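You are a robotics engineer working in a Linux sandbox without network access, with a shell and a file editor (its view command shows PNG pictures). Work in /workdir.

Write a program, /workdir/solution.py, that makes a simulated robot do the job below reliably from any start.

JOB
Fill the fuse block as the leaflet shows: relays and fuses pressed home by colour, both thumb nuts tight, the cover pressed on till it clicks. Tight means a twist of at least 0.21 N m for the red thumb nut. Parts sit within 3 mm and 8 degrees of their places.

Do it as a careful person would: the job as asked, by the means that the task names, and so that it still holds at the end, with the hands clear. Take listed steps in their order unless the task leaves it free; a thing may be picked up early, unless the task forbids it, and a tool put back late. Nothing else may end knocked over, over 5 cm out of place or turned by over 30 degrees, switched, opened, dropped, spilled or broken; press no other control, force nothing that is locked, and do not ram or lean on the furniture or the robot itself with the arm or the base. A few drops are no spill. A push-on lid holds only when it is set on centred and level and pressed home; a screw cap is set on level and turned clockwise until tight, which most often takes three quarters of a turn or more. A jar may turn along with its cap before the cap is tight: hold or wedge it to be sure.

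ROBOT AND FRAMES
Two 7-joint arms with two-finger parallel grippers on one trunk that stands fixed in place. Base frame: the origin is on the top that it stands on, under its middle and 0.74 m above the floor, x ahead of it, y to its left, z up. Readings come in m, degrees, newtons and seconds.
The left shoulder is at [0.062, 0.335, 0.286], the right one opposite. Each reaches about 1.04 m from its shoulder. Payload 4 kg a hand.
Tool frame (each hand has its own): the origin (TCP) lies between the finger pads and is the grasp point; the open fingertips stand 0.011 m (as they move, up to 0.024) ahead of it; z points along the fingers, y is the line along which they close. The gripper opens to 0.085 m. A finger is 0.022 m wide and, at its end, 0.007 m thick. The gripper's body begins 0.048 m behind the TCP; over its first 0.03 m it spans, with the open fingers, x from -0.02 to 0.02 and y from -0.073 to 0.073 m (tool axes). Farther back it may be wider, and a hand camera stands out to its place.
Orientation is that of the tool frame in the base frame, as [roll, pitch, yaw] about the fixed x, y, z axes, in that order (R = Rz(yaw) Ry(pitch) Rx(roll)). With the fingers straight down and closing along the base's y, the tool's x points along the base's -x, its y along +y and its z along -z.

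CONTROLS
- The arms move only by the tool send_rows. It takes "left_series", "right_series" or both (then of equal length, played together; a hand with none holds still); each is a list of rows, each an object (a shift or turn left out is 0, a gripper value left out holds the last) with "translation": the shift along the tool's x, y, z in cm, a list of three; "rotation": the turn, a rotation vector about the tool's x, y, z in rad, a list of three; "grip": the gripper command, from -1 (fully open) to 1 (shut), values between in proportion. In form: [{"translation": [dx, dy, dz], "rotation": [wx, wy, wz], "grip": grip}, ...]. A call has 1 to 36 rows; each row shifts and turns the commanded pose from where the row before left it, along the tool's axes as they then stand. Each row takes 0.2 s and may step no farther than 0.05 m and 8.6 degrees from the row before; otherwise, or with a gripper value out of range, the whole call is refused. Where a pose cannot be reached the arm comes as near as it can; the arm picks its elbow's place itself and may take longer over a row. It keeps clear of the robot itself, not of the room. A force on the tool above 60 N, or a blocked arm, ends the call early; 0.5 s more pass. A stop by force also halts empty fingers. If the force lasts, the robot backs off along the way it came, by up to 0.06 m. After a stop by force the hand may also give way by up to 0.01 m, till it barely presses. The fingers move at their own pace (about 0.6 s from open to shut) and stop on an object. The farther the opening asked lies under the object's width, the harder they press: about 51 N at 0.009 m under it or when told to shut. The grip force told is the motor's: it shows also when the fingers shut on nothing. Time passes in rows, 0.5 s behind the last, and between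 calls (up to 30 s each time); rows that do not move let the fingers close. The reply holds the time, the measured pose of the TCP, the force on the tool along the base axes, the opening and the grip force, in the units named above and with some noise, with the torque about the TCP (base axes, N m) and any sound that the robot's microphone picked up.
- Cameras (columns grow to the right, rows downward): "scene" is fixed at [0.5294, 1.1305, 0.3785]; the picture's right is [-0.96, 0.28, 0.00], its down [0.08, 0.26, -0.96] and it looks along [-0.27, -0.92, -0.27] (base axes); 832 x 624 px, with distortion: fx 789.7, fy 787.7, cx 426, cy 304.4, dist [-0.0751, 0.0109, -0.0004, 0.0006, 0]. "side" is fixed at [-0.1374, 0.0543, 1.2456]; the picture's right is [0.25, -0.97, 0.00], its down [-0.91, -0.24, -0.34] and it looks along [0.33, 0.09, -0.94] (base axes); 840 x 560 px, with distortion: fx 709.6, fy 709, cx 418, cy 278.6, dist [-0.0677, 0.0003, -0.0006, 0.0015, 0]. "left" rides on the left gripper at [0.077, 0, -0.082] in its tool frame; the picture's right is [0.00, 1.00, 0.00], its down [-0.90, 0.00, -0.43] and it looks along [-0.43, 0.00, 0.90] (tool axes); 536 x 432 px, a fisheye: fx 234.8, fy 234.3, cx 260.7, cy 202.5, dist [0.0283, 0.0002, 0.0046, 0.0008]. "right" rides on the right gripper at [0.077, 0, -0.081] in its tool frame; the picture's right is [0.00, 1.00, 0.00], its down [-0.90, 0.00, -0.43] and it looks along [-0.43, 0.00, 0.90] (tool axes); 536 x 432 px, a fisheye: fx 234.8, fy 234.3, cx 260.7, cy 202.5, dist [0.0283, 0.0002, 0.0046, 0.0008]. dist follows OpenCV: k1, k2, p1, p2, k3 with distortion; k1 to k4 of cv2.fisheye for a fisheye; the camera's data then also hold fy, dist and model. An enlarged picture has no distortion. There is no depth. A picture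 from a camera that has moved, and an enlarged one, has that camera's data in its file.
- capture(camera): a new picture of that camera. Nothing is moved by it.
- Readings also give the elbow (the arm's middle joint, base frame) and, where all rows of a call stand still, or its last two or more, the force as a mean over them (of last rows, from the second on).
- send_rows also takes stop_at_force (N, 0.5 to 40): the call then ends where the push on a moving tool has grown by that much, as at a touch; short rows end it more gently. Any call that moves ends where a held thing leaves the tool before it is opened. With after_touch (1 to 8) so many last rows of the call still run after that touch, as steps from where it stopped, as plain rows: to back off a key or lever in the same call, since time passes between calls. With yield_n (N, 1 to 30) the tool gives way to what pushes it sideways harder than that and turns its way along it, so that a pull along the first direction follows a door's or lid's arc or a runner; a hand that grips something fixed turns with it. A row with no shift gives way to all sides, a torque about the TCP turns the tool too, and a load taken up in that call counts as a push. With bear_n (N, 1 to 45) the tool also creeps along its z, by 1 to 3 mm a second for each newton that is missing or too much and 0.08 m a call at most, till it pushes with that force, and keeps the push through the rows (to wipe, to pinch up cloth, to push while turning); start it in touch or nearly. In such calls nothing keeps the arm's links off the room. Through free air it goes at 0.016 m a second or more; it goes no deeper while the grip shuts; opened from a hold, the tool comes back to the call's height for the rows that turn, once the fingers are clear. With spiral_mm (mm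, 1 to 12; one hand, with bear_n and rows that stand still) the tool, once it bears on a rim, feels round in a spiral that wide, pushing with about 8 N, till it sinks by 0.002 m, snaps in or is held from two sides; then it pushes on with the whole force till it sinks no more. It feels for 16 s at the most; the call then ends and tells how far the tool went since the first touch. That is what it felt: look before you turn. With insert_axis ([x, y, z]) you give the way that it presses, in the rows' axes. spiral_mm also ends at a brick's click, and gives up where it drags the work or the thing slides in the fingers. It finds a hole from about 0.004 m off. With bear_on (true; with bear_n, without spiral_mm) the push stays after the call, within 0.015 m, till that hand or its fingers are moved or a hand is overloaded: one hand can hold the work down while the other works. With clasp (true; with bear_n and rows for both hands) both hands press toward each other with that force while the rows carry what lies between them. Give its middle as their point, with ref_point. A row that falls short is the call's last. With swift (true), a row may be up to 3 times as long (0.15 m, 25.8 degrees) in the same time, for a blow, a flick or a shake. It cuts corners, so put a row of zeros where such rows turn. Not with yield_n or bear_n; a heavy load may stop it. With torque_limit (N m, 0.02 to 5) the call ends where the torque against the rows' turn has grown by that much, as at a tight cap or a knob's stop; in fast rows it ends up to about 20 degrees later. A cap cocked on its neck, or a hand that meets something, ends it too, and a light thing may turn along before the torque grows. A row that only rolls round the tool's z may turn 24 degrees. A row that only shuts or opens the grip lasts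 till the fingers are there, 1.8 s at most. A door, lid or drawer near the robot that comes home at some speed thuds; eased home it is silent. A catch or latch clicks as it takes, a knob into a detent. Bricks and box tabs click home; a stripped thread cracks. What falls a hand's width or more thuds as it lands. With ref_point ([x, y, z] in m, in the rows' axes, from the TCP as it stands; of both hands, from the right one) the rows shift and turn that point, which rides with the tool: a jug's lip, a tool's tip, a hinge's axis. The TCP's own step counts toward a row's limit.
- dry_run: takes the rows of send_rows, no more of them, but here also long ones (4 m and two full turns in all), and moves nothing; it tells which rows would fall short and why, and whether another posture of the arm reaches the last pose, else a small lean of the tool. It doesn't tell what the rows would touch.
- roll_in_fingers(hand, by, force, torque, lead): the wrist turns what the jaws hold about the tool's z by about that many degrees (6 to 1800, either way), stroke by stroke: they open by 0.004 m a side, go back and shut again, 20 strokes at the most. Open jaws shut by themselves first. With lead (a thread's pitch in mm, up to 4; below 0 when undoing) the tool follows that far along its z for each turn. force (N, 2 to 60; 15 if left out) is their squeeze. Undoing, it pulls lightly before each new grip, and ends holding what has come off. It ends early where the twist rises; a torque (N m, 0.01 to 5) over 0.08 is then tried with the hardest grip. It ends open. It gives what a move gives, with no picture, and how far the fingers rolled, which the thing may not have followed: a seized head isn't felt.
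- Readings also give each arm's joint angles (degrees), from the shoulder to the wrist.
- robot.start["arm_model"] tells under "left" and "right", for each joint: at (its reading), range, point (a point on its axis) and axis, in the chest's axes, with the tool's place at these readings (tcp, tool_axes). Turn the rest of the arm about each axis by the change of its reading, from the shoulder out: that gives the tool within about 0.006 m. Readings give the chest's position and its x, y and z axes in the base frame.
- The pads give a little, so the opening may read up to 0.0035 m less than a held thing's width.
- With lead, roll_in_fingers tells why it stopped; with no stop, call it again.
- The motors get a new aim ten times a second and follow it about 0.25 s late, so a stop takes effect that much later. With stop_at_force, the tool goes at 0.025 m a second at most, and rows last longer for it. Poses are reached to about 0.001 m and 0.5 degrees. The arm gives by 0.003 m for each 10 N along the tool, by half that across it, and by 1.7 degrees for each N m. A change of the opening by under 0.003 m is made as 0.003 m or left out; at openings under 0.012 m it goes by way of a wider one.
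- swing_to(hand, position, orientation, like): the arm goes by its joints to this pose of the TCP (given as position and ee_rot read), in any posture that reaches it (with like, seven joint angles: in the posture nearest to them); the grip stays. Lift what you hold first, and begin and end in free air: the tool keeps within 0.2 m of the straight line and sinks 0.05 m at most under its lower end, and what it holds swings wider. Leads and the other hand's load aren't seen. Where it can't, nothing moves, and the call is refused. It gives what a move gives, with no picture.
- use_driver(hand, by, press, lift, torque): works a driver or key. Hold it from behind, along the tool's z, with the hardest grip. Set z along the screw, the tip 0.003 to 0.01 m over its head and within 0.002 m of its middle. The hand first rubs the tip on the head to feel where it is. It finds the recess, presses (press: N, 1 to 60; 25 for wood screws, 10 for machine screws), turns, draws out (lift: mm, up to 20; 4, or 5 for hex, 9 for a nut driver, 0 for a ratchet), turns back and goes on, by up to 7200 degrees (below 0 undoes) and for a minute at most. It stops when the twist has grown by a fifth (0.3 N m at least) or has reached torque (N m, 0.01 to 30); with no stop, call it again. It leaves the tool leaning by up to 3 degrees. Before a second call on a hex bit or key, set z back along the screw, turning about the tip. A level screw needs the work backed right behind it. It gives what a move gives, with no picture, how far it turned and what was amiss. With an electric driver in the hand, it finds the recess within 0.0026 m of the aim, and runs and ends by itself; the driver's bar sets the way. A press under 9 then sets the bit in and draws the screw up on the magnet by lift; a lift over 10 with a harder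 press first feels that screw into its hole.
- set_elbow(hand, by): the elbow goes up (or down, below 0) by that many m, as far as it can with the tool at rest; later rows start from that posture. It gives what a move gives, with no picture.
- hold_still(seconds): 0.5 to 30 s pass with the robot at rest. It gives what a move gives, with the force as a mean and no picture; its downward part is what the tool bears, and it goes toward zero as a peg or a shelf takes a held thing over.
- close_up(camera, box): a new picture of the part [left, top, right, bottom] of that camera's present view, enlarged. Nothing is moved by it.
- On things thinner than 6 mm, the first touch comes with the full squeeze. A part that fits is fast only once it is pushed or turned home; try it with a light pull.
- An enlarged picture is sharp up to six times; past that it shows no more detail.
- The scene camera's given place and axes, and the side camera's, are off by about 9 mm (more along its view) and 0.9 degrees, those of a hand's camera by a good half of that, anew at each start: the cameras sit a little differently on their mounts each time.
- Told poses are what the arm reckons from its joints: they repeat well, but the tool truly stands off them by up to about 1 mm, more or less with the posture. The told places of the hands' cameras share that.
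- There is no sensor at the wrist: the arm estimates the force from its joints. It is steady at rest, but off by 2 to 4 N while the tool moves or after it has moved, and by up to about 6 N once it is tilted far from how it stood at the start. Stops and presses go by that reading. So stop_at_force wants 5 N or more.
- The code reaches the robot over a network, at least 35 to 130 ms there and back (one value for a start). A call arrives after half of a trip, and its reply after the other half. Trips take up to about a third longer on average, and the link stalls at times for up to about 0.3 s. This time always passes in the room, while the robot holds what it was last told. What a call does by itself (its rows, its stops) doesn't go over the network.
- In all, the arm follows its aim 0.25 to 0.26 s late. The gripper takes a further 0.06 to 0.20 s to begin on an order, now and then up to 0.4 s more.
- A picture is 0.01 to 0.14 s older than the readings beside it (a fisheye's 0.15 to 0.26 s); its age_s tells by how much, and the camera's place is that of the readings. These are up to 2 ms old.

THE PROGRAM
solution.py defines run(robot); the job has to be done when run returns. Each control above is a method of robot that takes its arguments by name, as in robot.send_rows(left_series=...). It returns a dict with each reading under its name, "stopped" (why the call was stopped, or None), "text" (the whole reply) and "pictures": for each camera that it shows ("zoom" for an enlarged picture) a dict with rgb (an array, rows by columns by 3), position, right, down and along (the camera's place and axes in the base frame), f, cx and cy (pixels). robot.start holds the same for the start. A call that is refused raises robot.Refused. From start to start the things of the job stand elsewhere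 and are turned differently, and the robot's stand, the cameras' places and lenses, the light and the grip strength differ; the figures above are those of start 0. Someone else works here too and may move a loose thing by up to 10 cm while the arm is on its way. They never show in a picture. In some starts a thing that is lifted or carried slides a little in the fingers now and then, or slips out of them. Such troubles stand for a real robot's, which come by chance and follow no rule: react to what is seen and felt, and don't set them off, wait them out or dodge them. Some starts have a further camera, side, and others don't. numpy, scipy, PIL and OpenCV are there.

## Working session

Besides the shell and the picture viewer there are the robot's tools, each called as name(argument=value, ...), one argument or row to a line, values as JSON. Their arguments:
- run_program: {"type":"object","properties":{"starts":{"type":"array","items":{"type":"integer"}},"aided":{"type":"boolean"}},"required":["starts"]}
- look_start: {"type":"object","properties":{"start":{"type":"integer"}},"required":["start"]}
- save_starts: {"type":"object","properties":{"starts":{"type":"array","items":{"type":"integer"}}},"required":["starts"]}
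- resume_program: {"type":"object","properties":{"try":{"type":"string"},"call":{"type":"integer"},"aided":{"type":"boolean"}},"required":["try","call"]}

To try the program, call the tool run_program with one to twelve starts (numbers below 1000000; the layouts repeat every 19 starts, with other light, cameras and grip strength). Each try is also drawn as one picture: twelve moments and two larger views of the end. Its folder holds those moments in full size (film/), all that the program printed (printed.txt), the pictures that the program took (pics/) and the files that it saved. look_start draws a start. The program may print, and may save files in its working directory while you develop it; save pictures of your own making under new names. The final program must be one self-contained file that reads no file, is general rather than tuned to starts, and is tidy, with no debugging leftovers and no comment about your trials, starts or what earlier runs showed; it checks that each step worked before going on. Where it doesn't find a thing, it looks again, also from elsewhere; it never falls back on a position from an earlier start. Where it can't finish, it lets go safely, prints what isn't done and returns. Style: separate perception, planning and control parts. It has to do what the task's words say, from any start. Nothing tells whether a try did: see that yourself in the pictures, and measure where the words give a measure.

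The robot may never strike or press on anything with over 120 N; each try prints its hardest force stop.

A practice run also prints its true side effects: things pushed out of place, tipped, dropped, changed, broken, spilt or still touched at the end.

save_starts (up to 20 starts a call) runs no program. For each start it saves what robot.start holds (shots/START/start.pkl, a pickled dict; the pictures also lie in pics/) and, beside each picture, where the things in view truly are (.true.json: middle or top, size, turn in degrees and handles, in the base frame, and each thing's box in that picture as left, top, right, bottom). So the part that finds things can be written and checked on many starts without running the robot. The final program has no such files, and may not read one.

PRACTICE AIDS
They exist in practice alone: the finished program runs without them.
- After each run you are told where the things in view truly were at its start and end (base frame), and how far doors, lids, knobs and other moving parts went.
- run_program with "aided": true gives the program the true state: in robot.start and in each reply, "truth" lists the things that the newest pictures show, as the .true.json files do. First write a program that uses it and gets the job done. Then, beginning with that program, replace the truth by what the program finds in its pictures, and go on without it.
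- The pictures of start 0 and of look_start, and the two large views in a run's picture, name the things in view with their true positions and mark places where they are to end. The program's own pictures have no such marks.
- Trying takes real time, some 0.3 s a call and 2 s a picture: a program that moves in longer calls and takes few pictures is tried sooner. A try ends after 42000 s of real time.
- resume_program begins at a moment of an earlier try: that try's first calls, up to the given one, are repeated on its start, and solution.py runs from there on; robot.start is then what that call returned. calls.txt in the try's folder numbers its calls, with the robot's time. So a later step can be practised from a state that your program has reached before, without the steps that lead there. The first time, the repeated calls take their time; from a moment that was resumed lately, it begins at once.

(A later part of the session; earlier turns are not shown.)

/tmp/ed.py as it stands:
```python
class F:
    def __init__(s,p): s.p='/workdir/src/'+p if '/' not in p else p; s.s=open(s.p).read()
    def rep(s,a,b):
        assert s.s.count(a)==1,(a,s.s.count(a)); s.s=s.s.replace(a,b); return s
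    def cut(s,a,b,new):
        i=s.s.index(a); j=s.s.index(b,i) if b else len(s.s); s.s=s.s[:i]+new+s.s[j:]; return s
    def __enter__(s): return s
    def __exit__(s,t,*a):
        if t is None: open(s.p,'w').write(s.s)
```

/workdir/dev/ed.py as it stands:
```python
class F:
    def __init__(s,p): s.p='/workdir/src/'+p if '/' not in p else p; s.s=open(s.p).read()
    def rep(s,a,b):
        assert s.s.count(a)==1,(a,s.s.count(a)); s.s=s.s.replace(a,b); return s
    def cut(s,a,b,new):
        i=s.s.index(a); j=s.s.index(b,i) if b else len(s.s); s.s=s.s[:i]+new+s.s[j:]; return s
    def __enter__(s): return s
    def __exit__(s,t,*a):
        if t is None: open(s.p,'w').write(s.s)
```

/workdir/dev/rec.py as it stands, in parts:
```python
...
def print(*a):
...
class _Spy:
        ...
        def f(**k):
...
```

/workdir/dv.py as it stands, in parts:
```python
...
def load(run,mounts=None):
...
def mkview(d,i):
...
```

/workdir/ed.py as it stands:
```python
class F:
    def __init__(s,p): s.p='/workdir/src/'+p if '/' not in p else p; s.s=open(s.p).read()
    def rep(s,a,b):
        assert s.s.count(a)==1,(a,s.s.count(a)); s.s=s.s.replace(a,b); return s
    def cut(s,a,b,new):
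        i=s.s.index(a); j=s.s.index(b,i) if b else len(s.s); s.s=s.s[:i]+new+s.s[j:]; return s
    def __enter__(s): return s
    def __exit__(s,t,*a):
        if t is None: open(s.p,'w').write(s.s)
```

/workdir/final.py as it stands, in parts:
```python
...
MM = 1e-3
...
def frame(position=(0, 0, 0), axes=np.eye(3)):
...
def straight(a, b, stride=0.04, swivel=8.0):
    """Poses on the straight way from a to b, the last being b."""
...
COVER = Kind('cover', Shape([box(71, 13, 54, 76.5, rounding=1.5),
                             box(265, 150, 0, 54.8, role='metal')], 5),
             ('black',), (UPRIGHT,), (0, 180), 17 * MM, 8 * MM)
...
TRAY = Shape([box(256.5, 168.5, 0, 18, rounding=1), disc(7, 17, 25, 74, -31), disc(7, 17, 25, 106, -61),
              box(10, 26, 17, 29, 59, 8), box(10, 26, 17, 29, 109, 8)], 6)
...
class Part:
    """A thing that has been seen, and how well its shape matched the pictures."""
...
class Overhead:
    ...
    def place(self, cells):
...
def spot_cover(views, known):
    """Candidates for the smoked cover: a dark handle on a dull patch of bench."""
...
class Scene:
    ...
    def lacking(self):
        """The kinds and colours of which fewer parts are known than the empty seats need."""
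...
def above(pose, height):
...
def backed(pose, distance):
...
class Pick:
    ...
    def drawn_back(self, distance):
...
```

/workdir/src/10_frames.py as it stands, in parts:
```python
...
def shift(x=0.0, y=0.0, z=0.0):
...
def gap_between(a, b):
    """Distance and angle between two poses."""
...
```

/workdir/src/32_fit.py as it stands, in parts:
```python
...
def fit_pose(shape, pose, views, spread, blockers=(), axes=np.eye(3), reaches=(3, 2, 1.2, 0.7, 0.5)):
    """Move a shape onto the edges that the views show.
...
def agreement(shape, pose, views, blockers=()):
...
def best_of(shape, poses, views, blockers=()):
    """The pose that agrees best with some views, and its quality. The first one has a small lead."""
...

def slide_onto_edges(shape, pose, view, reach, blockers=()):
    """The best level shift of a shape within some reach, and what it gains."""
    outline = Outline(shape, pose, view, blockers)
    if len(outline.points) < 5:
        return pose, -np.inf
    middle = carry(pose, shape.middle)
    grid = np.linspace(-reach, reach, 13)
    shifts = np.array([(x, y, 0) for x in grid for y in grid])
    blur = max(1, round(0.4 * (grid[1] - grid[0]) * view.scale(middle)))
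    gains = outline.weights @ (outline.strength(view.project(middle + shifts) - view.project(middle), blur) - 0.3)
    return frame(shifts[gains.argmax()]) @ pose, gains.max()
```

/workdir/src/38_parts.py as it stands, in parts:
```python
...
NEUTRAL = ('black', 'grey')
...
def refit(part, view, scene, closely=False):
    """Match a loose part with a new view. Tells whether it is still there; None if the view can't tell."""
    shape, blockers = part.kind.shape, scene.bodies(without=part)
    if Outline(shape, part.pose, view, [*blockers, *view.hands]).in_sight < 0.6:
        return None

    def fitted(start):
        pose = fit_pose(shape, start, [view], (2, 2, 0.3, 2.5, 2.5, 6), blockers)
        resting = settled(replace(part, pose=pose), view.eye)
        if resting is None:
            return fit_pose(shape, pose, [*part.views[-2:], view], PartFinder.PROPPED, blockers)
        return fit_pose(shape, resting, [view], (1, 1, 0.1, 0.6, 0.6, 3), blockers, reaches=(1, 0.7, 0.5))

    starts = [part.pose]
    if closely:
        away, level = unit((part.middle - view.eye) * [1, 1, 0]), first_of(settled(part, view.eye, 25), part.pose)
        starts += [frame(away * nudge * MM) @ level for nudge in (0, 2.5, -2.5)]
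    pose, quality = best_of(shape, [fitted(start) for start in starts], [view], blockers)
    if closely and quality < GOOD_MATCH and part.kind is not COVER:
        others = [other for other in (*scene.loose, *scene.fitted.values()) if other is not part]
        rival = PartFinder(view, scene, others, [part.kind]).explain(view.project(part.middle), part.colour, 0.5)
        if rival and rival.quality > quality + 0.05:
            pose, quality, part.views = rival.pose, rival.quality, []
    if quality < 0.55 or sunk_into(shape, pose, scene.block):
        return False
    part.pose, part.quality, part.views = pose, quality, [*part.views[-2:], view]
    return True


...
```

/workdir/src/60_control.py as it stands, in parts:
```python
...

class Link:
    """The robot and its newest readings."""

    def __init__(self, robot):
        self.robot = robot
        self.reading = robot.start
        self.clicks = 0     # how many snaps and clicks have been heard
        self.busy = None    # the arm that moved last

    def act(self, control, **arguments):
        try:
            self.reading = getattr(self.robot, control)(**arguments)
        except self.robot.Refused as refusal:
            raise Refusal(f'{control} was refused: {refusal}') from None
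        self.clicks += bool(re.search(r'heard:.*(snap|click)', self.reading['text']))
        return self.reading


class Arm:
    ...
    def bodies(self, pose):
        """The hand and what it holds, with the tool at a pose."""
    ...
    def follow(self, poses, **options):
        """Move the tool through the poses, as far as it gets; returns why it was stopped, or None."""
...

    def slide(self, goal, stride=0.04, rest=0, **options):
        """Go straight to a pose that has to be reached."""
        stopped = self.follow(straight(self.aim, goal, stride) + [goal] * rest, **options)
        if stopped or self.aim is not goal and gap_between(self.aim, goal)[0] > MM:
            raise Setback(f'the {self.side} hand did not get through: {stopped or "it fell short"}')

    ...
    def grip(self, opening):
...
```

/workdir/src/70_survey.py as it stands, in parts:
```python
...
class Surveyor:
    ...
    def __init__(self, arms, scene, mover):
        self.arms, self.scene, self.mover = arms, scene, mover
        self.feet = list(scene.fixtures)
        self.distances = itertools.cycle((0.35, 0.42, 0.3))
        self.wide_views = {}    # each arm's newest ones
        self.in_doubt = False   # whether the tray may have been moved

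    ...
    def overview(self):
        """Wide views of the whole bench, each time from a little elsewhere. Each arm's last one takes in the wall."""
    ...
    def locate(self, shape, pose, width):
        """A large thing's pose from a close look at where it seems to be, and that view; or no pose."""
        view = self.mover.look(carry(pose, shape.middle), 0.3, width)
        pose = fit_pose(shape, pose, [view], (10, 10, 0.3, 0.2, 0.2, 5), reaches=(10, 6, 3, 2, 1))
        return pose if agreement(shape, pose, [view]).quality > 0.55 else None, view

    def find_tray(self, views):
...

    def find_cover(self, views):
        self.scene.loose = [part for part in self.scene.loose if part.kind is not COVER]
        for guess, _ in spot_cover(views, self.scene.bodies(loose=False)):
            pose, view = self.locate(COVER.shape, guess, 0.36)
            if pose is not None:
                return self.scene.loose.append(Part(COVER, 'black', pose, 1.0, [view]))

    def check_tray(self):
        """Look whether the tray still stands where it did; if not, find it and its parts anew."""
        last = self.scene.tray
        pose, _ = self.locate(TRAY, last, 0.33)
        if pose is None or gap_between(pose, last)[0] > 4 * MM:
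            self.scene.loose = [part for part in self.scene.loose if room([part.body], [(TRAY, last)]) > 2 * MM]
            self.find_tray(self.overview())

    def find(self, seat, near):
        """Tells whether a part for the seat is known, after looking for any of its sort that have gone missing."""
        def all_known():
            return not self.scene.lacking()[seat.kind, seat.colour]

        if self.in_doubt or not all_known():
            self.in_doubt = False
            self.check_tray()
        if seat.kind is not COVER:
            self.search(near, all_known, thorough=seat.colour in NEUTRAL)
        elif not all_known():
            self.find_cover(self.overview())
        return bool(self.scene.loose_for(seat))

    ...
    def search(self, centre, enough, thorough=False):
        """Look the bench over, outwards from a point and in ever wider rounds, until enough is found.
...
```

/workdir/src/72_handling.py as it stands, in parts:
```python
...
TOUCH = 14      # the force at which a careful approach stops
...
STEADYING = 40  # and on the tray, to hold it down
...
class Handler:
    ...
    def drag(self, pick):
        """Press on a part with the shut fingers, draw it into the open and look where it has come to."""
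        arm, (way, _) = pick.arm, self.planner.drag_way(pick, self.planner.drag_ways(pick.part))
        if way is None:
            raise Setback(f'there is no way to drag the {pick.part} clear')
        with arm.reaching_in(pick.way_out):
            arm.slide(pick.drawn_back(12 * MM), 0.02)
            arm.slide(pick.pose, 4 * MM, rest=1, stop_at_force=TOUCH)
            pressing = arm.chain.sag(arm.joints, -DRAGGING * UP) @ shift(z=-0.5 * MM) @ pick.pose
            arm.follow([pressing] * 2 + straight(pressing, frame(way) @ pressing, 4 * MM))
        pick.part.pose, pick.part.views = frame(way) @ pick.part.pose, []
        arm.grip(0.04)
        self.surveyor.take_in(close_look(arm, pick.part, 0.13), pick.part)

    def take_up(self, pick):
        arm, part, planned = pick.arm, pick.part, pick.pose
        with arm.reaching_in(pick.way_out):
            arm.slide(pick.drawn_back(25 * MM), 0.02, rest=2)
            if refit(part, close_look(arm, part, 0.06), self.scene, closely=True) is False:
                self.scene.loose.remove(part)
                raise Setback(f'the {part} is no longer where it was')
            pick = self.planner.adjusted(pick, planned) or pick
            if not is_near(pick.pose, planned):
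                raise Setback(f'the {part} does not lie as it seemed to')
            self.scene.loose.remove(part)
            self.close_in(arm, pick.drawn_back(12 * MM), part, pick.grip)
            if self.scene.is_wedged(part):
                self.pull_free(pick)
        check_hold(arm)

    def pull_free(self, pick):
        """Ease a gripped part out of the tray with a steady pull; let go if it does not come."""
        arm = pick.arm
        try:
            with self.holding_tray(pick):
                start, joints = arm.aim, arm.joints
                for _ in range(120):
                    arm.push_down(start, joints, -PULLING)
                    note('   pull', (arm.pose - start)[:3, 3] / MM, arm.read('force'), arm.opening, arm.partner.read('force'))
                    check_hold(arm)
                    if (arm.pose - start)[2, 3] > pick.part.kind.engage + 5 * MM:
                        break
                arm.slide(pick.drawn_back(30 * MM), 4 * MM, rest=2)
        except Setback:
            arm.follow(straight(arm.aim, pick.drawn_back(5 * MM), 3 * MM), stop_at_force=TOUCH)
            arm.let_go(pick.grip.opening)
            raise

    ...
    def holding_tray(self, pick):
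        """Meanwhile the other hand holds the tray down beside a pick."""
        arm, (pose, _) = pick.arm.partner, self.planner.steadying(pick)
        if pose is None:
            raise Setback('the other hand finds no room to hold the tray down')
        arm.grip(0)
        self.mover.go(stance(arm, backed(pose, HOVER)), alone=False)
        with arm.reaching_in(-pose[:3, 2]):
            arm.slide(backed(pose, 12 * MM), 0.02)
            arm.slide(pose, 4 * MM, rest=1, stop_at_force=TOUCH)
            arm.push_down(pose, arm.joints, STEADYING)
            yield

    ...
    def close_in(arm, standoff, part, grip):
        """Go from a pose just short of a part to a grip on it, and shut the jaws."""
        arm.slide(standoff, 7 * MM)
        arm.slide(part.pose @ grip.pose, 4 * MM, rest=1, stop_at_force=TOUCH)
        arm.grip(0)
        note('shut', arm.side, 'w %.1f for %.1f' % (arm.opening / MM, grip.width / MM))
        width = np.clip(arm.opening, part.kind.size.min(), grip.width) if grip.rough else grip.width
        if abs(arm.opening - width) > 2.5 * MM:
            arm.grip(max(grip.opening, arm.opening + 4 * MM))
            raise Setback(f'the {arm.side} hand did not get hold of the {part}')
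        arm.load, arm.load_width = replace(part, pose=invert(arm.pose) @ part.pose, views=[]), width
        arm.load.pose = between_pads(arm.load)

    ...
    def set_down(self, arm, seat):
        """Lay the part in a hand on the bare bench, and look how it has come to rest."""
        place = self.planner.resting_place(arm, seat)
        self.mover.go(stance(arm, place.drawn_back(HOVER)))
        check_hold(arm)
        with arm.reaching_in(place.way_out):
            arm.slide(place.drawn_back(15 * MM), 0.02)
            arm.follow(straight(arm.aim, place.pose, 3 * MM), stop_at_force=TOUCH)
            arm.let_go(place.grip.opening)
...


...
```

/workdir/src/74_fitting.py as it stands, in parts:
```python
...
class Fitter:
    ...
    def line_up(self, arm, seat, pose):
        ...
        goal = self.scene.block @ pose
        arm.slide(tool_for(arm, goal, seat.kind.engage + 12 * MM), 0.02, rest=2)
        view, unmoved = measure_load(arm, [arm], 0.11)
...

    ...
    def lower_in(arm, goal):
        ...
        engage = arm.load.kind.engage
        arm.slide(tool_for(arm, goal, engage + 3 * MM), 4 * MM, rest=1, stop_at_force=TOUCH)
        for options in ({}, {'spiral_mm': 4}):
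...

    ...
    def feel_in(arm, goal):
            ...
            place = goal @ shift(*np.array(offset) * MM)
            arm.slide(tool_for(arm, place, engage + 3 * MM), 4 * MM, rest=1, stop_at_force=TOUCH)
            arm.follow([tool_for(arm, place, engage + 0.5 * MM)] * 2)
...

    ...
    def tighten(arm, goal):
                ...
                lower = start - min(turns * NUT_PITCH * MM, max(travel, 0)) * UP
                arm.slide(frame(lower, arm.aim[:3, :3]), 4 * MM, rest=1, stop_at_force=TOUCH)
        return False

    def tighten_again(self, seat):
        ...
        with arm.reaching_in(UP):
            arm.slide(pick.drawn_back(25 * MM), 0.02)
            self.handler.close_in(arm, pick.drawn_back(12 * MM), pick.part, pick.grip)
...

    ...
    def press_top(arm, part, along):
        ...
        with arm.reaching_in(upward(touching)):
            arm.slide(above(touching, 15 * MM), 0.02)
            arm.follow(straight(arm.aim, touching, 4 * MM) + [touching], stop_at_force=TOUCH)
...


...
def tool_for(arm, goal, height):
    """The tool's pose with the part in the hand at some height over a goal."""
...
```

View /tmp/s224.png

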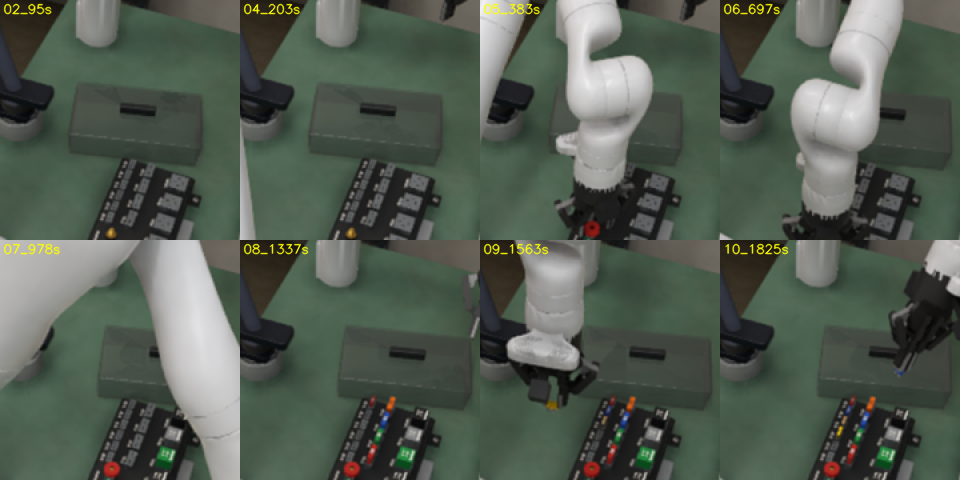

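```bash
cd /workdir && grep -n "def straight" -A8 src/10_frames.py && grep -n "TOUCH" src/*.py | grep -v "slide(" | cut -c1-150 && ./py - <<'E'
from ed import F
with F('32_fit.py') as f:
    f.rep('''def slide_onto_edges(''','''def fit_large(shape, pose, view):
    """The pose of a large thing, and its quality. Its long edges match wherever it lies along them, so many places are tried."""
    poses = [fit_pose(shape, pose @ shift(along * MM), [view], (10, 10, 0.3, 0.2, 0.2, 5), reaches=(10, 6, 3, 2, 1))
             for along in sorted(range(-100, 101, 20), key=abs)]
    return best_of(shape, poses, [view])


def slide_onto_edges(''')
E
python build.py && cat > dev/large.py <<'E'
from dv import *
import sys,time
worst={}
for run in sorted(glob.glob(f'runs/{sys.argv[1]}_start*')):
    d=pickle.load(open(run+'/rec.pkl','rb')); V=d['views']; out=[]
    for i,r in enumerate(V[:-1]):
        nxt=V[i+1]['state']; cov=[p for p in nxt['loose'] if p[0]=='cover']; was=[p for p in r['state']['loose'] if p[0]=='cover']
        cases=[]
        if 'find_cover' in r['tag'] and cov: cases.append(('cov',COVER.shape,cov[0][2]))
        elif r['tag'].endswith('locate') and 'find_cover' not in r['tag']: cases.append(('tray',TRAY,nxt['tray']))
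        elif len(r['state']['fitted'])==18 and r['tag'] in('approach','take_up') and was: cases.append((r['tag'],COVER.shape,(cov or was)[0][2]))
        for name,shape,P in cases:
            v=mkview(d,i); res=[]; t0=time.time()
            for s in (0,10,-30,60,-90):
                Q,q=fit_large(shape,P@shift(s*MM),v); res.append('%.0f'%(gap_between(Q,P)[0]/MM))
            out.append(f"{name} q{q:.2f} {'/'.join(res)}")
    print(run[-3:],' | '.join(out),'%.1fs'%((time.time()-t0)/5))
E
./py dev/large.py 062; ./py dev/large.py 058
```

```text
51:def straight(a, b, stride=0.04, swivel=8.0):
52-    """Poses on the straight way from a to b, the last being b."""
53-    distance, angle = gap_between(a, b)
54-    count = int(max(1, np.ceil(distance / stride), np.ceil(angle / swivel)))
55-    return [between(a, b, (i + 1) / count) for i in range(count)]
56-
57-
58-def unit(vectors):
59-    return vectors / np.maximum(np.linalg.norm(vectors, axis=-1, keepdims=True), 1e-12)
src/72_handling.py:5:TOUCH = 14      # the force at which a careful approach stops
src/72_handling.py:98:            arm.follow(straight(arm.aim, pick.drawn_back(5 * MM), 3 * MM), stop_at_force=TOUCH)
src/72_handling.py:177:            arm.follow(straight(arm.aim, place.pose, 3 * MM), stop_at_force=TOUCH)
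src/74_fitting.py:169:            arm.follow(straight(arm.aim, touching, 4 * MM) + [touching], stop_at_force=TOUCH)
2805 lines
199 tray q0.91 0/0/0/0/0 | cov q0.82 0/0/0/0/0 | approach q0.83 1/1/1/1/1 | take_up q0.65 1/1/1/1/1 0.1s
203 tray q0.90 0/0/0/0/0 | cov q0.88 0/0/0/0/0 | approach q0.56 56/56/56/56/25 | take_up q0.54 56/56/56/56/12 | tray q0.91 0/0/0/0/0 | cov q0.87 0/0/0/0/0 | approach q0.89 0/0/0/0/0 | take_up q0.88 1/1/1/1/1 0.2s
204 tray q0.90 0/0/0/0/0 | cov q0.86 0/0/0/0/0 | approach q0.89 0/0/0/0/0 | take_up q0.76 1/1/1/1/1 0.2s
212 tray q0.90 0/0/0/0/0 | cov q0.81 0/0/0/0/0 | tray q0.90 0/0/0/0/0 | tray q0.92 0/0/0/0/0 | approach q0.87 0/0/0/0/0 | take_up q0.85 1/1/1/1/1 0.1s
199 tray q0.91 0/0/0/0/0 | cov q0.81 0/0/0/0/0 | tray q0.92 1/1/1/1/1 | approach q0.84 1/1/8/8/8 | take_up q0.67 1/1/1/1/1 0.1s
200 tray q0.90 0/0/0/0/0 | cov q0.90 0/0/0/0/0 | tray q0.91 1/1/1/1/1 | approach q0.87 0/0/0/0/0 | take_up q0.88 1/1/1/1/1 0.1s
201 tray q0.91 0/0/0/0/0 | cov q0.77 0/1/1/0/1 | tray q0.93 0/0/0/0/0 | approach q0.93 0/0/0/0/0 | take_up q0.88 0/0/0/0/0 0.2s
202 tray q0.90 0/0/0/0/0 | cov q0.55 2/2/2/2/2 | approach q0.91 0/0/0/0/0 | take_up q0.88 0/0/0/0/0 0.1s
203 tray q0.90 0/0/0/0/0 | cov q0.88 0/0/0/0/0 | tray q0.92 0/0/0/0/0 | approach q0.92 0/0/0/0/0 | take_up q0.90 1/1/1/1/1 0.1s
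204 tray q0.90 0/0/0/0/0 | cov q0.87 0/0/0/0/0 | approach q0.90 0/0/0/0/0 | take_up q0.81 1/1/1/1/1 0.2s
205 tray q0.91 0/0/0/0/0 | cov q0.79 0/0/0/0/0 | tray q0.91 1/1/1/1/1 | approach q0.87 0/0/0/0/0 | take_up q0.88 0/0/1/0/1 0.1s
206 tray q0.91 0/0/0/0/0 | cov q0.81 0/0/0/0/0 | approach q0.80 0/0/0/0/0 | take_up q0.82 0/0/0/0/0 0.1s
207 tray q0.90 0/0/0/0/0 | cov q0.83 0/0/0/0/0 | approach q0.90 0/0/0/0/0 | take_up q0.82 1/1/1/1/1 0.2s
208 tray q0.92 0/0/0/0/0 | cov q0.86 0/0/0/0/0 | approach q0.87 0/0/0/0/0 | take_up q0.84 1/1/1/1/1 0.1s
212 tray q0.90 0/0/0/0/0 | cov q0.81 0/0/0/0/0 | tray q0.93 0/0/0/0/0 | tray q0.92 1/1/1/1/1 0.2s
213 tray q0.90 0/0/0/0/0 | cov q0.87 0/0/0/0/0 | approach q0.94 0/0/0/0/0 | take_up q0.89 1/1/7/1/1 0.2s
```

```bash
cd /workdir && ./py - <<'E'
from ed import F
import re
with F('32_fit.py') as f:
    f.rep('''    """The pose of a large thing, and its quality. Its long edges match wherever it lies along them, so many places are tried."""
''','''    """The pose of a large thing and its quality. Its long edges match all along, so many places along them are tried."""
''')
with F('38_parts.py') as f:
    f.rep('''    starts = [part.pose]
    if closely:
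''','''    starts = [part.pose]
    if part.kind is COVER:
        starts += [fit_large(shape, part.pose, view)[0]]
    if closely:
''')
with F('60_control.py') as f:
    f.rep('''class Link:
''','''TOUCH = 14      # the force at which a careful approach stops


class Link:
''')
    f.rep('''    def slide(self, goal, stride=0.04, rest=0, **options):
        """Go straight to a pose that has to be reached."""
        stopped = self.follow(straight(self.aim, goal, stride) + [goal] * rest, **options)
''','''    def slide(self, goal, rest=1, force=TOUCH):
        """Go slowly and straight to a pose that has to be reached, and stop at whatever is in the way."""
        stopped = self.follow(straight(self.aim, goal, 4 * MM) + [goal] * rest, stop_at_force=force)
''')
with F('70_survey.py') as f:
    f.rep('''        self.in_doubt = False   # whether the tray may have been moved''','''        self.in_doubt = False   # whether the tray or the cover may have been moved''')
    f.rep('''        pose = fit_pose(shape, pose, [view], (10, 10, 0.3, 0.2, 0.2, 5), reaches=(10, 6, 3, 2, 1))
        return pose if agreement(shape, pose, [view]).quality > 0.55 else None, view
''','''        pose, quality = fit_large(shape, pose, view)
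        return pose if quality > 0.55 else None, view
''')
    f.cut('''    def find_cover(self, views):''','''    def check_tray(self):''','''    def find_cover(self, views):
        return any(self.sight_cover(guess) for guess, _ in spot_cover(views, self.scene.bodies(loose=False)))

    def sight_cover(self, guess):
        """Tells whether a close look finds the cover about at a pose; if so, the scene has it there."""
        pose, view = self.locate(COVER.shape, guess, 0.36)
        if pose is not None:
            others = [part for part in self.scene.loose if part.kind is not COVER]
            self.scene.loose = [*others, Part(COVER, 'black', pose, 1.0, [view])]
        return pose is not None

    def check_cover(self):
        """Look whether the cover still lies where it did; if not, find it anew."""
        if not any(self.sight_cover(part.pose) for part in self.scene.loose if part.kind is COVER):
            self.find_cover(self.overview())

''')
    f.rep('''        if self.in_doubt or not all_known():
            self.in_doubt = False
            self.check_tray()
        if seat.kind is not COVER:
            self.search(near, all_known, thorough=seat.colour in NEUTRAL)
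        elif not all_known():
            self.find_cover(self.overview())
''','''        in_doubt, self.in_doubt = self.in_doubt, False
        if in_doubt or not all_known():
            self.check_tray()
        if in_doubt or self.scene.lacking()[COVER, 'black']:
            self.check_cover()
        if seat.kind is not COVER:
            self.search(near, all_known, thorough=seat.colour in NEUTRAL)
''')
with F('72_handling.py') as f:
    f.rep("TOUCH = 14      # the force at which a careful approach stops\n","")
    f.rep('''            arm.slide(pick.drawn_back(12 * MM), 0.02)
            arm.slide(pick.pose, 4 * MM, rest=1, stop_at_force=TOUCH)
''','''            arm.slide(pick.drawn_back(12 * MM))
            arm.slide(pick.pose)
''')
    f.rep("arm.slide(pick.drawn_back(25 * MM), 0.02, rest=2)","arm.slide(pick.drawn_back(25 * MM), rest=2)")
    f.rep("arm.slide(pick.drawn_back(30 * MM), 4 * MM, rest=2)","arm.slide(pick.drawn_back(30 * MM), rest=2, force=STEADYING)")
    f.rep('''            arm.slide(backed(pose, 12 * MM), 0.02)
            arm.slide(pose, 4 * MM, rest=1, stop_at_force=TOUCH)
''','''            arm.slide(pose)
''')
    f.rep('''        arm.slide(standoff, 7 * MM)
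        arm.slide(part.pose @ grip.pose, 4 * MM, rest=1, stop_at_force=TOUCH)
''','''        arm.slide(standoff)
        arm.slide(part.pose @ grip.pose)
''')
    f.rep("25 * MM), 0.02, rest=2)","25 * MM), rest=2)")
    f.rep("arm.slide(place.drawn_back(15 * MM), 0.02)","arm.slide(place.drawn_back(15 * MM))")
with F('74_fitting.py') as f:
    f.rep("12 * MM), 0.02, rest=2)","12 * MM), rest=2)")
    f.rep("arm.slide(tool_for(arm, goal, engage + 3 * MM), 4 * MM, rest=1, stop_at_force=TOUCH)","arm.slide(tool_for(arm, goal, engage + 3 * MM))")
    f.rep("arm.slide(tool_for(arm, place, engage + 3 * MM), 4 * MM, rest=1, stop_at_force=TOUCH)","arm.slide(tool_for(arm, place, engage + 3 * MM))")
    f.rep("arm.slide(frame(lower, arm.aim[:3, :3]), 4 * MM, rest=1, stop_at_force=TOUCH)","arm.slide(frame(lower, arm.aim[:3, :3]))")
    f.rep("arm.slide(pick.drawn_back(25 * MM), 0.02)","arm.slide(pick.drawn_back(25 * MM))")
    f.rep("arm.slide(above(touching, 15 * MM), 0.02)","arm.slide(above(touching, 15 * MM))")
with F('72_handling.py') as f:
    f.rep('''            arm.slide(pick.drawn_back(12 * MM))
            arm.slide(pick.pose)
''','''            arm.slide(pick.drawn_back(12 * MM))
            arm.slide(pick.pose)
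''')
E
python build.py && ./py dev/tidy.py && diff -r bak/src_062 src | grep '^[<>]' | grep -c . ; grep -n "slide(" src/7*.py | cut -c1-130; grep -n "straight(" src/*.py | grep -v "MM\|0\.02" ; sed -n 76,100p src/72_handling.py
```

```text
2817 lines
used once: ['run']
long: []
leftovers: []
83
src/72_handling.py:59:            arm.slide(pick.drawn_back(12 * MM))
src/72_handling.py:60:            arm.slide(pick.pose)
src/72_handling.py:70:            arm.slide(pick.drawn_back(25 * MM), rest=2)
src/72_handling.py:95:                arm.slide(pick.drawn_back(30 * MM), rest=2, force=STEADYING)
src/72_handling.py:110:            arm.slide(pose)
src/72_handling.py:117:        arm.slide(standoff)
src/72_handling.py:118:        arm.slide(part.pose @ grip.pose)
src/72_handling.py:152:                taker.slide(backed(part.pose @ grip.pose, 25 * MM), rest=2)
src/72_handling.py:174:            arm.slide(place.drawn_back(15 * MM))
src/74_fitting.py:62:        arm.slide(tool_for(arm, goal, seat.kind.engage + 12 * MM), rest=2)
src/74_fitting.py:73:        arm.slide(tool_for(arm, goal, engage + 3 * MM))
src/74_fitting.py:88:            arm.slide(tool_for(arm, place, engage + 3 * MM))
src/74_fitting.py:120:                arm.slide(frame(lower, arm.aim[:3, :3]))
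src/74_fitting.py:128:            arm.slide(pick.drawn_back(25 * MM))
src/74_fitting.py:168:            arm.slide(above(touching, 15 * MM))
src/10_frames.py:51:def straight(a, b, stride=0.04, swivel=8.0):
                raise Setback(f'the {part} does not lie as it seemed to')
            self.scene.loose.remove(part)
            self.close_in(arm, pick.drawn_back(12 * MM), part, pick.grip)
            if self.scene.is_wedged(part):
                self.pull_free(pick)
        check_hold(arm)

    def pull_free(self, pick):
        """Ease a gripped part out of the tray with a steady pull; let go if it does not come."""
        arm = pick.arm
        try:
            with self.holding_tray(pick):
                start, joints = arm.aim, arm.joints
                for _ in range(120):
                    arm.push_down(start, joints, -PULLING)
                    note('   pull', (arm.pose - start)[:3, 3] / MM, arm.read('force'), arm.opening, arm.partner.read('force'))
                    check_hold(arm)
                    if (arm.pose - start)[2, 3] > pick.part.kind.engage + 5 * MM:
                        break
                arm.slide(pick.drawn_back(30 * MM), rest=2, force=STEADYING)
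        except Setback:
            arm.follow(straight(arm.aim, pick.drawn_back(5 * MM), 3 * MM), stop_at_force=TOUCH)
            arm.let_go(pick.grip.opening)
            raise
```

```bash
cd /workdir && ./py - <<'E'
from ed import F
with F('60_control.py') as f:
    f.rep("def slide(self, goal, rest=1, force=TOUCH):","def slide(self, goal, rest=1):")
    f.rep("stop_at_force=force)","stop_at_force=TOUCH)")
with F('72_handling.py') as f:
    f.rep("rest=2, force=STEADYING)","rest=2)")
with F('10_frames.py') as f:
    f.rep("def straight(a, b, stride=0.04, swivel=8.0):","def straight(a, b, stride, swivel=8.0):")
E
grep -n "straight(" src/*.py | cut -c1-150 | grep -v "def straight" | grep -v "[0-9] \* MM)\|0\.02)"; python build.py dev/rec.py setbacks=25 tmax=4500; ./py dev/tidy.py
```

```text
2817 lines
used once: ['run']
long: []
leftovers: []
```

run_program(
  starts=[224,203,119,202],
  aided=true,
)

```text
start 224: the program ran to its end; ended at 2100 s after 840 calls; force stops 0; side effects: none; picture: runs/065_start224/film.png
truly, at the start (base frame, m): main fuse middle [0.333, -0.556, 0.028], turned -90.0 degrees; black plug-in relay middle [0.442, -0.468, 0.014], turned -111.0 degrees; grey plug-in relay middle [0.478, -0.377, 0.014], turned 17.0 degrees; green plug-in relay middle [0.383, -0.52, 0.025], turned -90.0 degrees; black plug-in relay middle [0.383, -0.568, 0.025], turned -90.0 degrees; grey plug-in relay middle [0.383, -0.424, 0.025], turned -90.0 degrees; orange maxi fuse middle [0.325, -0.456, 0.023], turned -90.0 degrees; blue maxi fuse middle [0.328, -0.317, 0.004], turned -161.0 degrees; green maxi fuse middle [0.325, -0.498, 0.023], turned -90.0 degrees; red maxi fuse middle [0.325, -0.414, 0.023], turned -90.0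 degrees; red blade fuse middle [0.269, -0.455, 0.021], turned -90.0 degrees; blue blade fuse middle [0.169, -0.311, 0.002], turned 129.0 degrees; beige blade fuse middle [0.269, -0.513, 0.021], turned -90.0 degrees; yellow blade fuse middle [0.224, -0.306, 0.002], turned -106.0 degrees; blue blade fuse middle [0.117, -0.411, 0.002], turned -21.0 degrees; green blade fuse middle [0.269, -0.426, 0.021], turned -90.0 degrees
truly, at the end (base frame, m): main fuse middle [0.277, -0.241, 0.045], turned 90.0 degrees; black plug-in relay middle [0.359, -0.208, 0.055], turned -90.0 degrees; grey plug-in relay middle [0.359, -0.256, 0.055], turned -90.0 degrees; green plug-in relay middle [0.359, -0.16, 0.055], turned -90.0 degrees; black plug-in relay middle [0.359, -0.064, 0.055], turned -90.0 degrees; grey plug-in relay middle [0.359, -0.112, 0.055], turned -90.0 degrees; orange maxi fuse middle [0.3, -0.057, 0.054], turned -90.0 degrees; blue maxi fuse middle [0.3, -0.096, 0.054], turned 90.0 degrees; green maxi fuse middle [0.3, -0.135, 0.054], turned -90.0 degrees; red maxi fuse middle [0.3, -0.174, 0.054], turned 90.0 degrees; red blade fuse middle [0.263, -0.051, 0.046], turned 90.0 degrees; blue blade fuse middle [0.263, -0.077, 0.046], turned 90.0 degrees; beige blade fuse middle [0.263, -0.103, 0.046], turned 90.0 degrees; yellow blade fuse middle [0.263, -0.129, 0.046], turned 90.0 degrees; blue blade fuse middle [0.263, -0.155, 0.046], turned -90.0 degrees; green blade fuse middle [0.263, -0.181, 0.047], turned 90.0 degrees
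blue blade fuse (15 A): the blue blade fuse is no longer where it was
blue blade fuse (15 A): the part is not where it seemed to be
The fuse block is filled and covered.

start 203: the program ran to its end; ended at 2440 s after 983 calls; force stops 0; side effects: none; picture: runs/065_start203/film.png
truly, at the start (base frame, m): main fuse middle [0.333, -0.456, 0.028], turned -90.0 degrees; black plug-in relay middle [0.383, -0.372, 0.025], turned -90.0 degrees; grey plug-in relay middle [0.442, -0.263, 0.014], turned 61.0 degrees; green plug-in relay middle [0.383, -0.42, 0.025], turned -90.0 degrees; black plug-in relay middle [0.469, -0.547, 0.014], turned 25.0 degrees; grey plug-in relay middle [0.383, -0.324, 0.025], turned -90.0 degrees; orange maxi fuse middle [0.325, -0.356, 0.023], turned -90.0 degrees; blue maxi fuse middle [0.325, -0.272, 0.023], turned -90.0 degrees; green maxi fuse middle [0.325, -0.398, 0.023], turned -90.0 degrees; red maxi fuse middle [0.325, -0.314, 0.023], turned -90.0 degrees; red blade fuse middle [0.135, -0.297, 0.002], turned -164.0 degrees; blue blade fuse middle [0.165, -0.185, 0.002], turned 44.0 degrees; beige blade fuse middle [0.269, -0.413, 0.021], turned -90.0 degrees; yellow blade fuse middle [0.219, -0.269, 0.002], turned 60.0 degrees; blue blade fuse middle [0.19, -0.409, 0.002], turned 112.0 degrees; green blade fuse middle [0.129, -0.246, 0.002], turned 28.0 degrees
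truly, at the end (base frame, m): main fuse middle [0.276, -0.142, 0.045], turned -90.0 degrees; black plug-in relay middle [0.359, -0.108, 0.055], turned -90.0 degrees; grey plug-in relay middle [0.359, -0.156, 0.055], turned -90.0 degrees; green plug-in relay middle [0.359, -0.06, 0.055], turned -89.0 degrees; black plug-in relay middle [0.359, 0.036, 0.055], turned -90.0 degrees; grey plug-in relay middle [0.359, -0.012, 0.055], turned -90.0 degrees; orange maxi fuse middle [0.3, 0.043, 0.054], turned -90.0 degrees; blue maxi fuse middle [0.3, 0.004, 0.054], turned -90.0 degrees; green maxi fuse middle [0.3, -0.035, 0.054], turned 90.0 degrees; red maxi fuse middle [0.3, -0.074, 0.054], turned -90.0 degrees; red blade fuse middle [0.263, 0.049, 0.046], turned 90.0 degrees; blue blade fuse middle [0.263, 0.023, 0.046], turned 90.0 degrees; beige blade fuse middle [0.263, -0.003, 0.046], turned -90.0 degrees; yellow blade fuse middle [0.263, -0.029, 0.046], turned 90.0 degrees; blue blade fuse middle [0.263, -0.055, 0.046], turned 90.0 degrees; green blade fuse middle [0.263, -0.081, 0.046], turned 90.0 degrees
red thumb nut (inner stud): the red thumb nut is no longer where it was
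black relay (MAIN): the right arm was stopped: stopped (right hand): the held thing left the tool; the commanded pose is now the measured one
black relay (MAIN): the right arm was stopped: stopped (right hand): the held thing left the tool; the commanded pose is now the measured one
black relay (START): the part is not where it seemed to be
black relay (START): the part is not where it seemed to be
The fuse block is filled and covered.

start 119: the program ran to its end; ended at 1813 s after 785 calls; force stops 0; side effects: none; picture: runs/065_start119/film.png
truly, at the start (base frame, m): main fuse middle [0.333, -0.156, 0.028], turned -90.0 degrees; black plug-in relay middle [0.383, -0.072, 0.025], turned -90.0 degrees; grey plug-in relay middle [0.448, 0.075, 0.014], turned 85.0 degrees; green plug-in relay middle [0.383, -0.12, 0.025], turned -90.0 degrees; black plug-in relay middle [0.425, -0.263, 0.014], turned -25.0 degrees; grey plug-in relay middle [0.383, -0.024, 0.025], turned -90.0 degrees; orange maxi fuse middle [0.325, -0.056, 0.023], turned -90.0 degrees; blue maxi fuse middle [0.325, 0.028, 0.023], turned -90.0 degrees; green maxi fuse middle [0.325, -0.098, 0.023], turned -90.0 degrees; red maxi fuse middle [0.325, -0.014, 0.023], turned -90.0 degrees; red blade fuse middle [0.269, -0.055, 0.021], turned -90.0 degrees; blue blade fuse middle [0.158, 0.082, 0.002], turned -34.0 degrees; beige blade fuse middle [0.161, -0.079, 0.002], turned -142.0 degrees; yellow blade fuse middle [0.298, -0.028, 0.021], turned -78.0 degrees; blue blade fuse middle [0.269, -0.084, 0.021], turned -90.0 degrees; green blade fuse middle [0.269, -0.026, 0.021], turned -90.0 degrees
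truly, at the end (base frame, m): main fuse middle [0.277, 0.159, 0.045], turned -90.0 degrees; black plug-in relay middle [0.359, 0.336, 0.055], turned -90.0 degrees; grey plug-in relay middle [0.359, 0.144, 0.055], turned -90.0 degrees; green plug-in relay middle [0.359, 0.24, 0.055], turned -90.0 degrees; black plug-in relay middle [0.359, 0.192, 0.055], turned -90.0 degrees; grey plug-in relay middle [0.359, 0.288, 0.055], turned -90.0 degrees; orange maxi fuse middle [0.3, 0.343, 0.054], turned -90.0 degrees; blue maxi fuse middle [0.3, 0.304, 0.054], turned -90.0 degrees; green maxi fuse middle [0.3, 0.265, 0.054], turned -90.0 degrees; red maxi fuse middle [0.3, 0.226, 0.054], turned -90.0 degrees; red blade fuse middle [0.263, 0.349, 0.046], turned -90.0 degrees; blue blade fuse middle [0.263, 0.245, 0.047], turned 90.0 degrees; beige blade fuse middle [0.263, 0.297, 0.046], turned -90.0 degrees; yellow blade fuse middle [0.263, 0.271, 0.046], turned -90.0 degrees; blue blade fuse middle [0.263, 0.323, 0.046], turned -90.0 degrees; green blade fuse middle [0.263, 0.219, 0.046], turned -90.0 degrees
black relay (START): the black relay is no longer where it was
beige blade fuse (5 A): the left arm was stopped: stopped (left hand): the held thing left the tool; the commanded pose is now the measured one
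yellow blade fuse (20 A): the right hand did not get hold of the yellow blade fuse
The fuse block is filled and covered.

start 202: the program ran to its end; ended at 1668 s after 715 calls; force stops 0; side effects: none; picture: runs/065_start202/film.png
truly, at the start (base frame, m): main fuse middle [0.333, -0.156, 0.028], turned -90.0 degrees; black plug-in relay middle [0.383, -0.072, 0.025], turned -90.0 degrees; grey plug-in relay middle [0.447, 0.037, 0.014], turned -147.0 degrees; green plug-in relay middle [0.383, -0.12, 0.025], turned -90.0 degrees; black plug-in relay middle [0.383, -0.168, 0.025], turned -90.0 degrees; grey plug-in relay middle [0.383, -0.024, 0.025], turned -90.0 degrees; orange maxi fuse middle [0.325, -0.056, 0.023], turned -90.0 degrees; blue maxi fuse middle [0.325, 0.028, 0.023], turned -90.0 degrees; green maxi fuse middle [0.325, -0.098, 0.023], turned -90.0 degrees; red maxi fuse middle [0.325, -0.014, 0.023], turned -90.0 degrees; red blade fuse middle [0.175, 0.065, 0.002], turned 168.0 degrees; blue blade fuse middle [0.196, 0.203, 0.002], turned 85.0 degrees; beige blade fuse middle [0.1, 0.008, 0.002], turned 75.0 degrees; yellow blade fuse middle [0.224, 0.156, 0.002], turned 15.0 degrees; blue blade fuse middle [0.176, 0.015, 0.002], turned -159.0 degrees; green blade fuse middle [0.269, -0.026, 0.021], turned -90.0 degrees
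truly, at the end (base frame, m): main fuse middle [0.277, 0.159, 0.045], turned -90.0 degrees; black plug-in relay middle [0.359, 0.336, 0.055], turned -90.0 degrees; grey plug-in relay middle [0.359, 0.144, 0.055], turned -90.0 degrees; green plug-in relay middle [0.359, 0.24, 0.055], turned -91.0 degrees; black plug-in relay middle [0.359, 0.192, 0.055], turned -90.0 degrees; grey plug-in relay middle [0.359, 0.288, 0.055], turned -90.0 degrees; orange maxi fuse middle [0.3, 0.343, 0.054], turned -90.0 degrees; blue maxi fuse middle [0.3, 0.304, 0.054], turned -90.0 degrees; green maxi fuse middle [0.3, 0.265, 0.054], turned -90.0 degrees; red maxi fuse middle [0.3, 0.226, 0.054], turned -90.0 degrees; red blade fuse middle [0.263, 0.349, 0.046], turned 90.0 degrees; blue blade fuse middle [0.263, 0.245, 0.046], turned 90.0 degrees; beige blade fuse middle [0.263, 0.297, 0.046], turned 90.0 degrees; yellow blade fuse middle [0.263, 0.271, 0.047], turned 90.0 degrees; blue blade fuse middle [0.263, 0.323, 0.046], turned 90.0 degrees; green blade fuse middle [0.263, 0.219, 0.046], turned -90.0 degrees
The fuse block is filled and covered.
```

```bash
cd /workdir && python build.py && ./py dev/audit.py 065 | cut -c1-200; grep -H "PRINT\|stopped\|PARK LOADED" runs/065_*/log.txt | cut -c10-230; grep -c "   pull" runs/065_*/log.txt
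```

```text
2817 lines
start119 snaps 16 tight 2 maxF 42 top presses 0 refused 0 thud 0 TRACE 0 END real 1527 cpu 180
start202 snaps 16 tight 2 maxF 51 top presses 0 refused 0 thud 0 TRACE 0 END real 1385 cpu 170
start203 snaps 16 tight 2 maxF 42 top presses 0 refused 4 thud 2 TRACE 0 END real 2169 cpu 392
start224 snaps 16 tight 2 maxF 50 top presses 0 refused 0 thud 0 TRACE 0 END real 1824 cpu 275
start119/log.txt:#124 t416 v32     roll_in_fingers right F [0.8, -0.2, -0.5] w 0.0412 fingers rolled: 502.0 strokes: 5 stopped: the twist at the wrist rose to the torque asked for
start119/log.txt:#156 t642 v36     roll_in_fingers left F [-0.2, 1.4, -0.6] w 0.0412 fingers rolled: 475.0 strokes: 5 stopped: the twist at the wrist rose to the torque asked for
start119/log.txt:#241 t785 v51 PRINT black relay (START): the black relay is no longer where it was
start119/log.txt:#506 t1282 v96     swing_to left F [-0.7, 1.6, 0.9] w 0.0 stopped (left hand): the held thing left the tool; the commanded pose is now the measured one
start119/log.txt:#506 t1282 v96 PRINT beige blade fuse (5 A): the left arm was stopped: stopped (left hand): the held thing left the tool; the commanded pose is now the measured one
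start119/log.txt:#573 t1428 v109 PRINT yellow blade fuse (20 A): the right hand did not get hold of the yellow blade fuse
start119/log.txt:#785 t1813 v135 PRINT The fuse block is filled and covered.
start202/log.txt:#137 t441 v34     roll_in_fingers left F [0.7, 1.5, 0.0] w 0.0412 fingers rolled: 475.0 strokes: 5 stopped: the twist at the wrist rose to the torque asked for
start202/log.txt:#166 t656 v38     roll_in_fingers left F [0.9, 0.2, 2.0] w 0.0412 fingers rolled: 321.0 strokes: 4 stopped: the twist at the wrist rose to the torque asked for
start202/log.txt:#715 t1668 v132 PRINT The fuse block is filled and covered.
start203/log.txt:#101 t218 v29 PRINT red thumb nut (inner stud): the red thumb nut is no longer where it was
start203/log.txt:#135 t444 v35     roll_in_fingers right F [3.3, 0.8, 0.6] w 0.0412 fingers rolled: 450.0 strokes: 5 stopped: the twist at the wrist rose to the torque asked for
start203/log.txt:#203 t781 v46     roll_in_fingers right F [4.0, -1.1, -0.3] w 0.0412 fingers rolled: 476.0 strokes: 5 stopped: the twist at the wrist rose to the torque asked for
start203/log.txt:#220 t814 v49     swing_to right F [2.1, 0.9, 0.3] w 0.0 heard: thud stopped (right hand): the held thing left the tool; the commanded pose is now the measured one
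start203/log.txt:#220 t814 v49 PRINT black relay (MAIN): the right arm was stopped: stopped (right hand): the held thing left the tool; the commanded pose is now the measured one
start203/log.txt:#263 t913 v58     swing_to right F [0.6, -0.4, 0.5] w 0.0 heard: thud stopped (right hand): the held thing left the tool; the commanded pose is now the measured one
start203/log.txt:#263 t913 v58 PRINT black relay (MAIN): the right arm was stopped: stopped (right hand): the held thing left the tool; the commanded pose is now the measured one
start203/log.txt:#402 t1257 v86 PRINT black relay (START): the part is not where it seemed to be
start203/log.txt:#420 t1308 v91 PRINT black relay (START): the part is not where it seemed to be
start203/log.txt:#983 t2440 v190 PRINT The fuse block is filled and covered.
start224/log.txt:#114 t413 v28     roll_in_fingers right F [1.6, 0.0, 2.6] w 0.0413 fingers rolled: 450.0 strokes: 5 stopped: the twist at the wrist rose to the torque asked for
start224/log.txt:#162 t711 v35     roll_in_fingers left F [1.1, -0.5, 0.8] w 0.0413 fingers rolled: 553.0 strokes: 6 stopped: the twist at the wrist rose to the torque asked for
start224/log.txt:#659 t1723 v119 PRINT blue blade fuse (15 A): the blue blade fuse is no longer where it was
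start224/log.txt:#692 t1801 v126 PRINT blue blade fuse (15 A): the part is not where it seemed to be
start224/log.txt:#840 t2100 v152 PRINT The fuse block is filled and covered.
runs/065_start119/log.txt:17
runs/065_start202/log.txt:0
runs/065_start203/log.txt:0
runs/065_start224/log.txt:0
```

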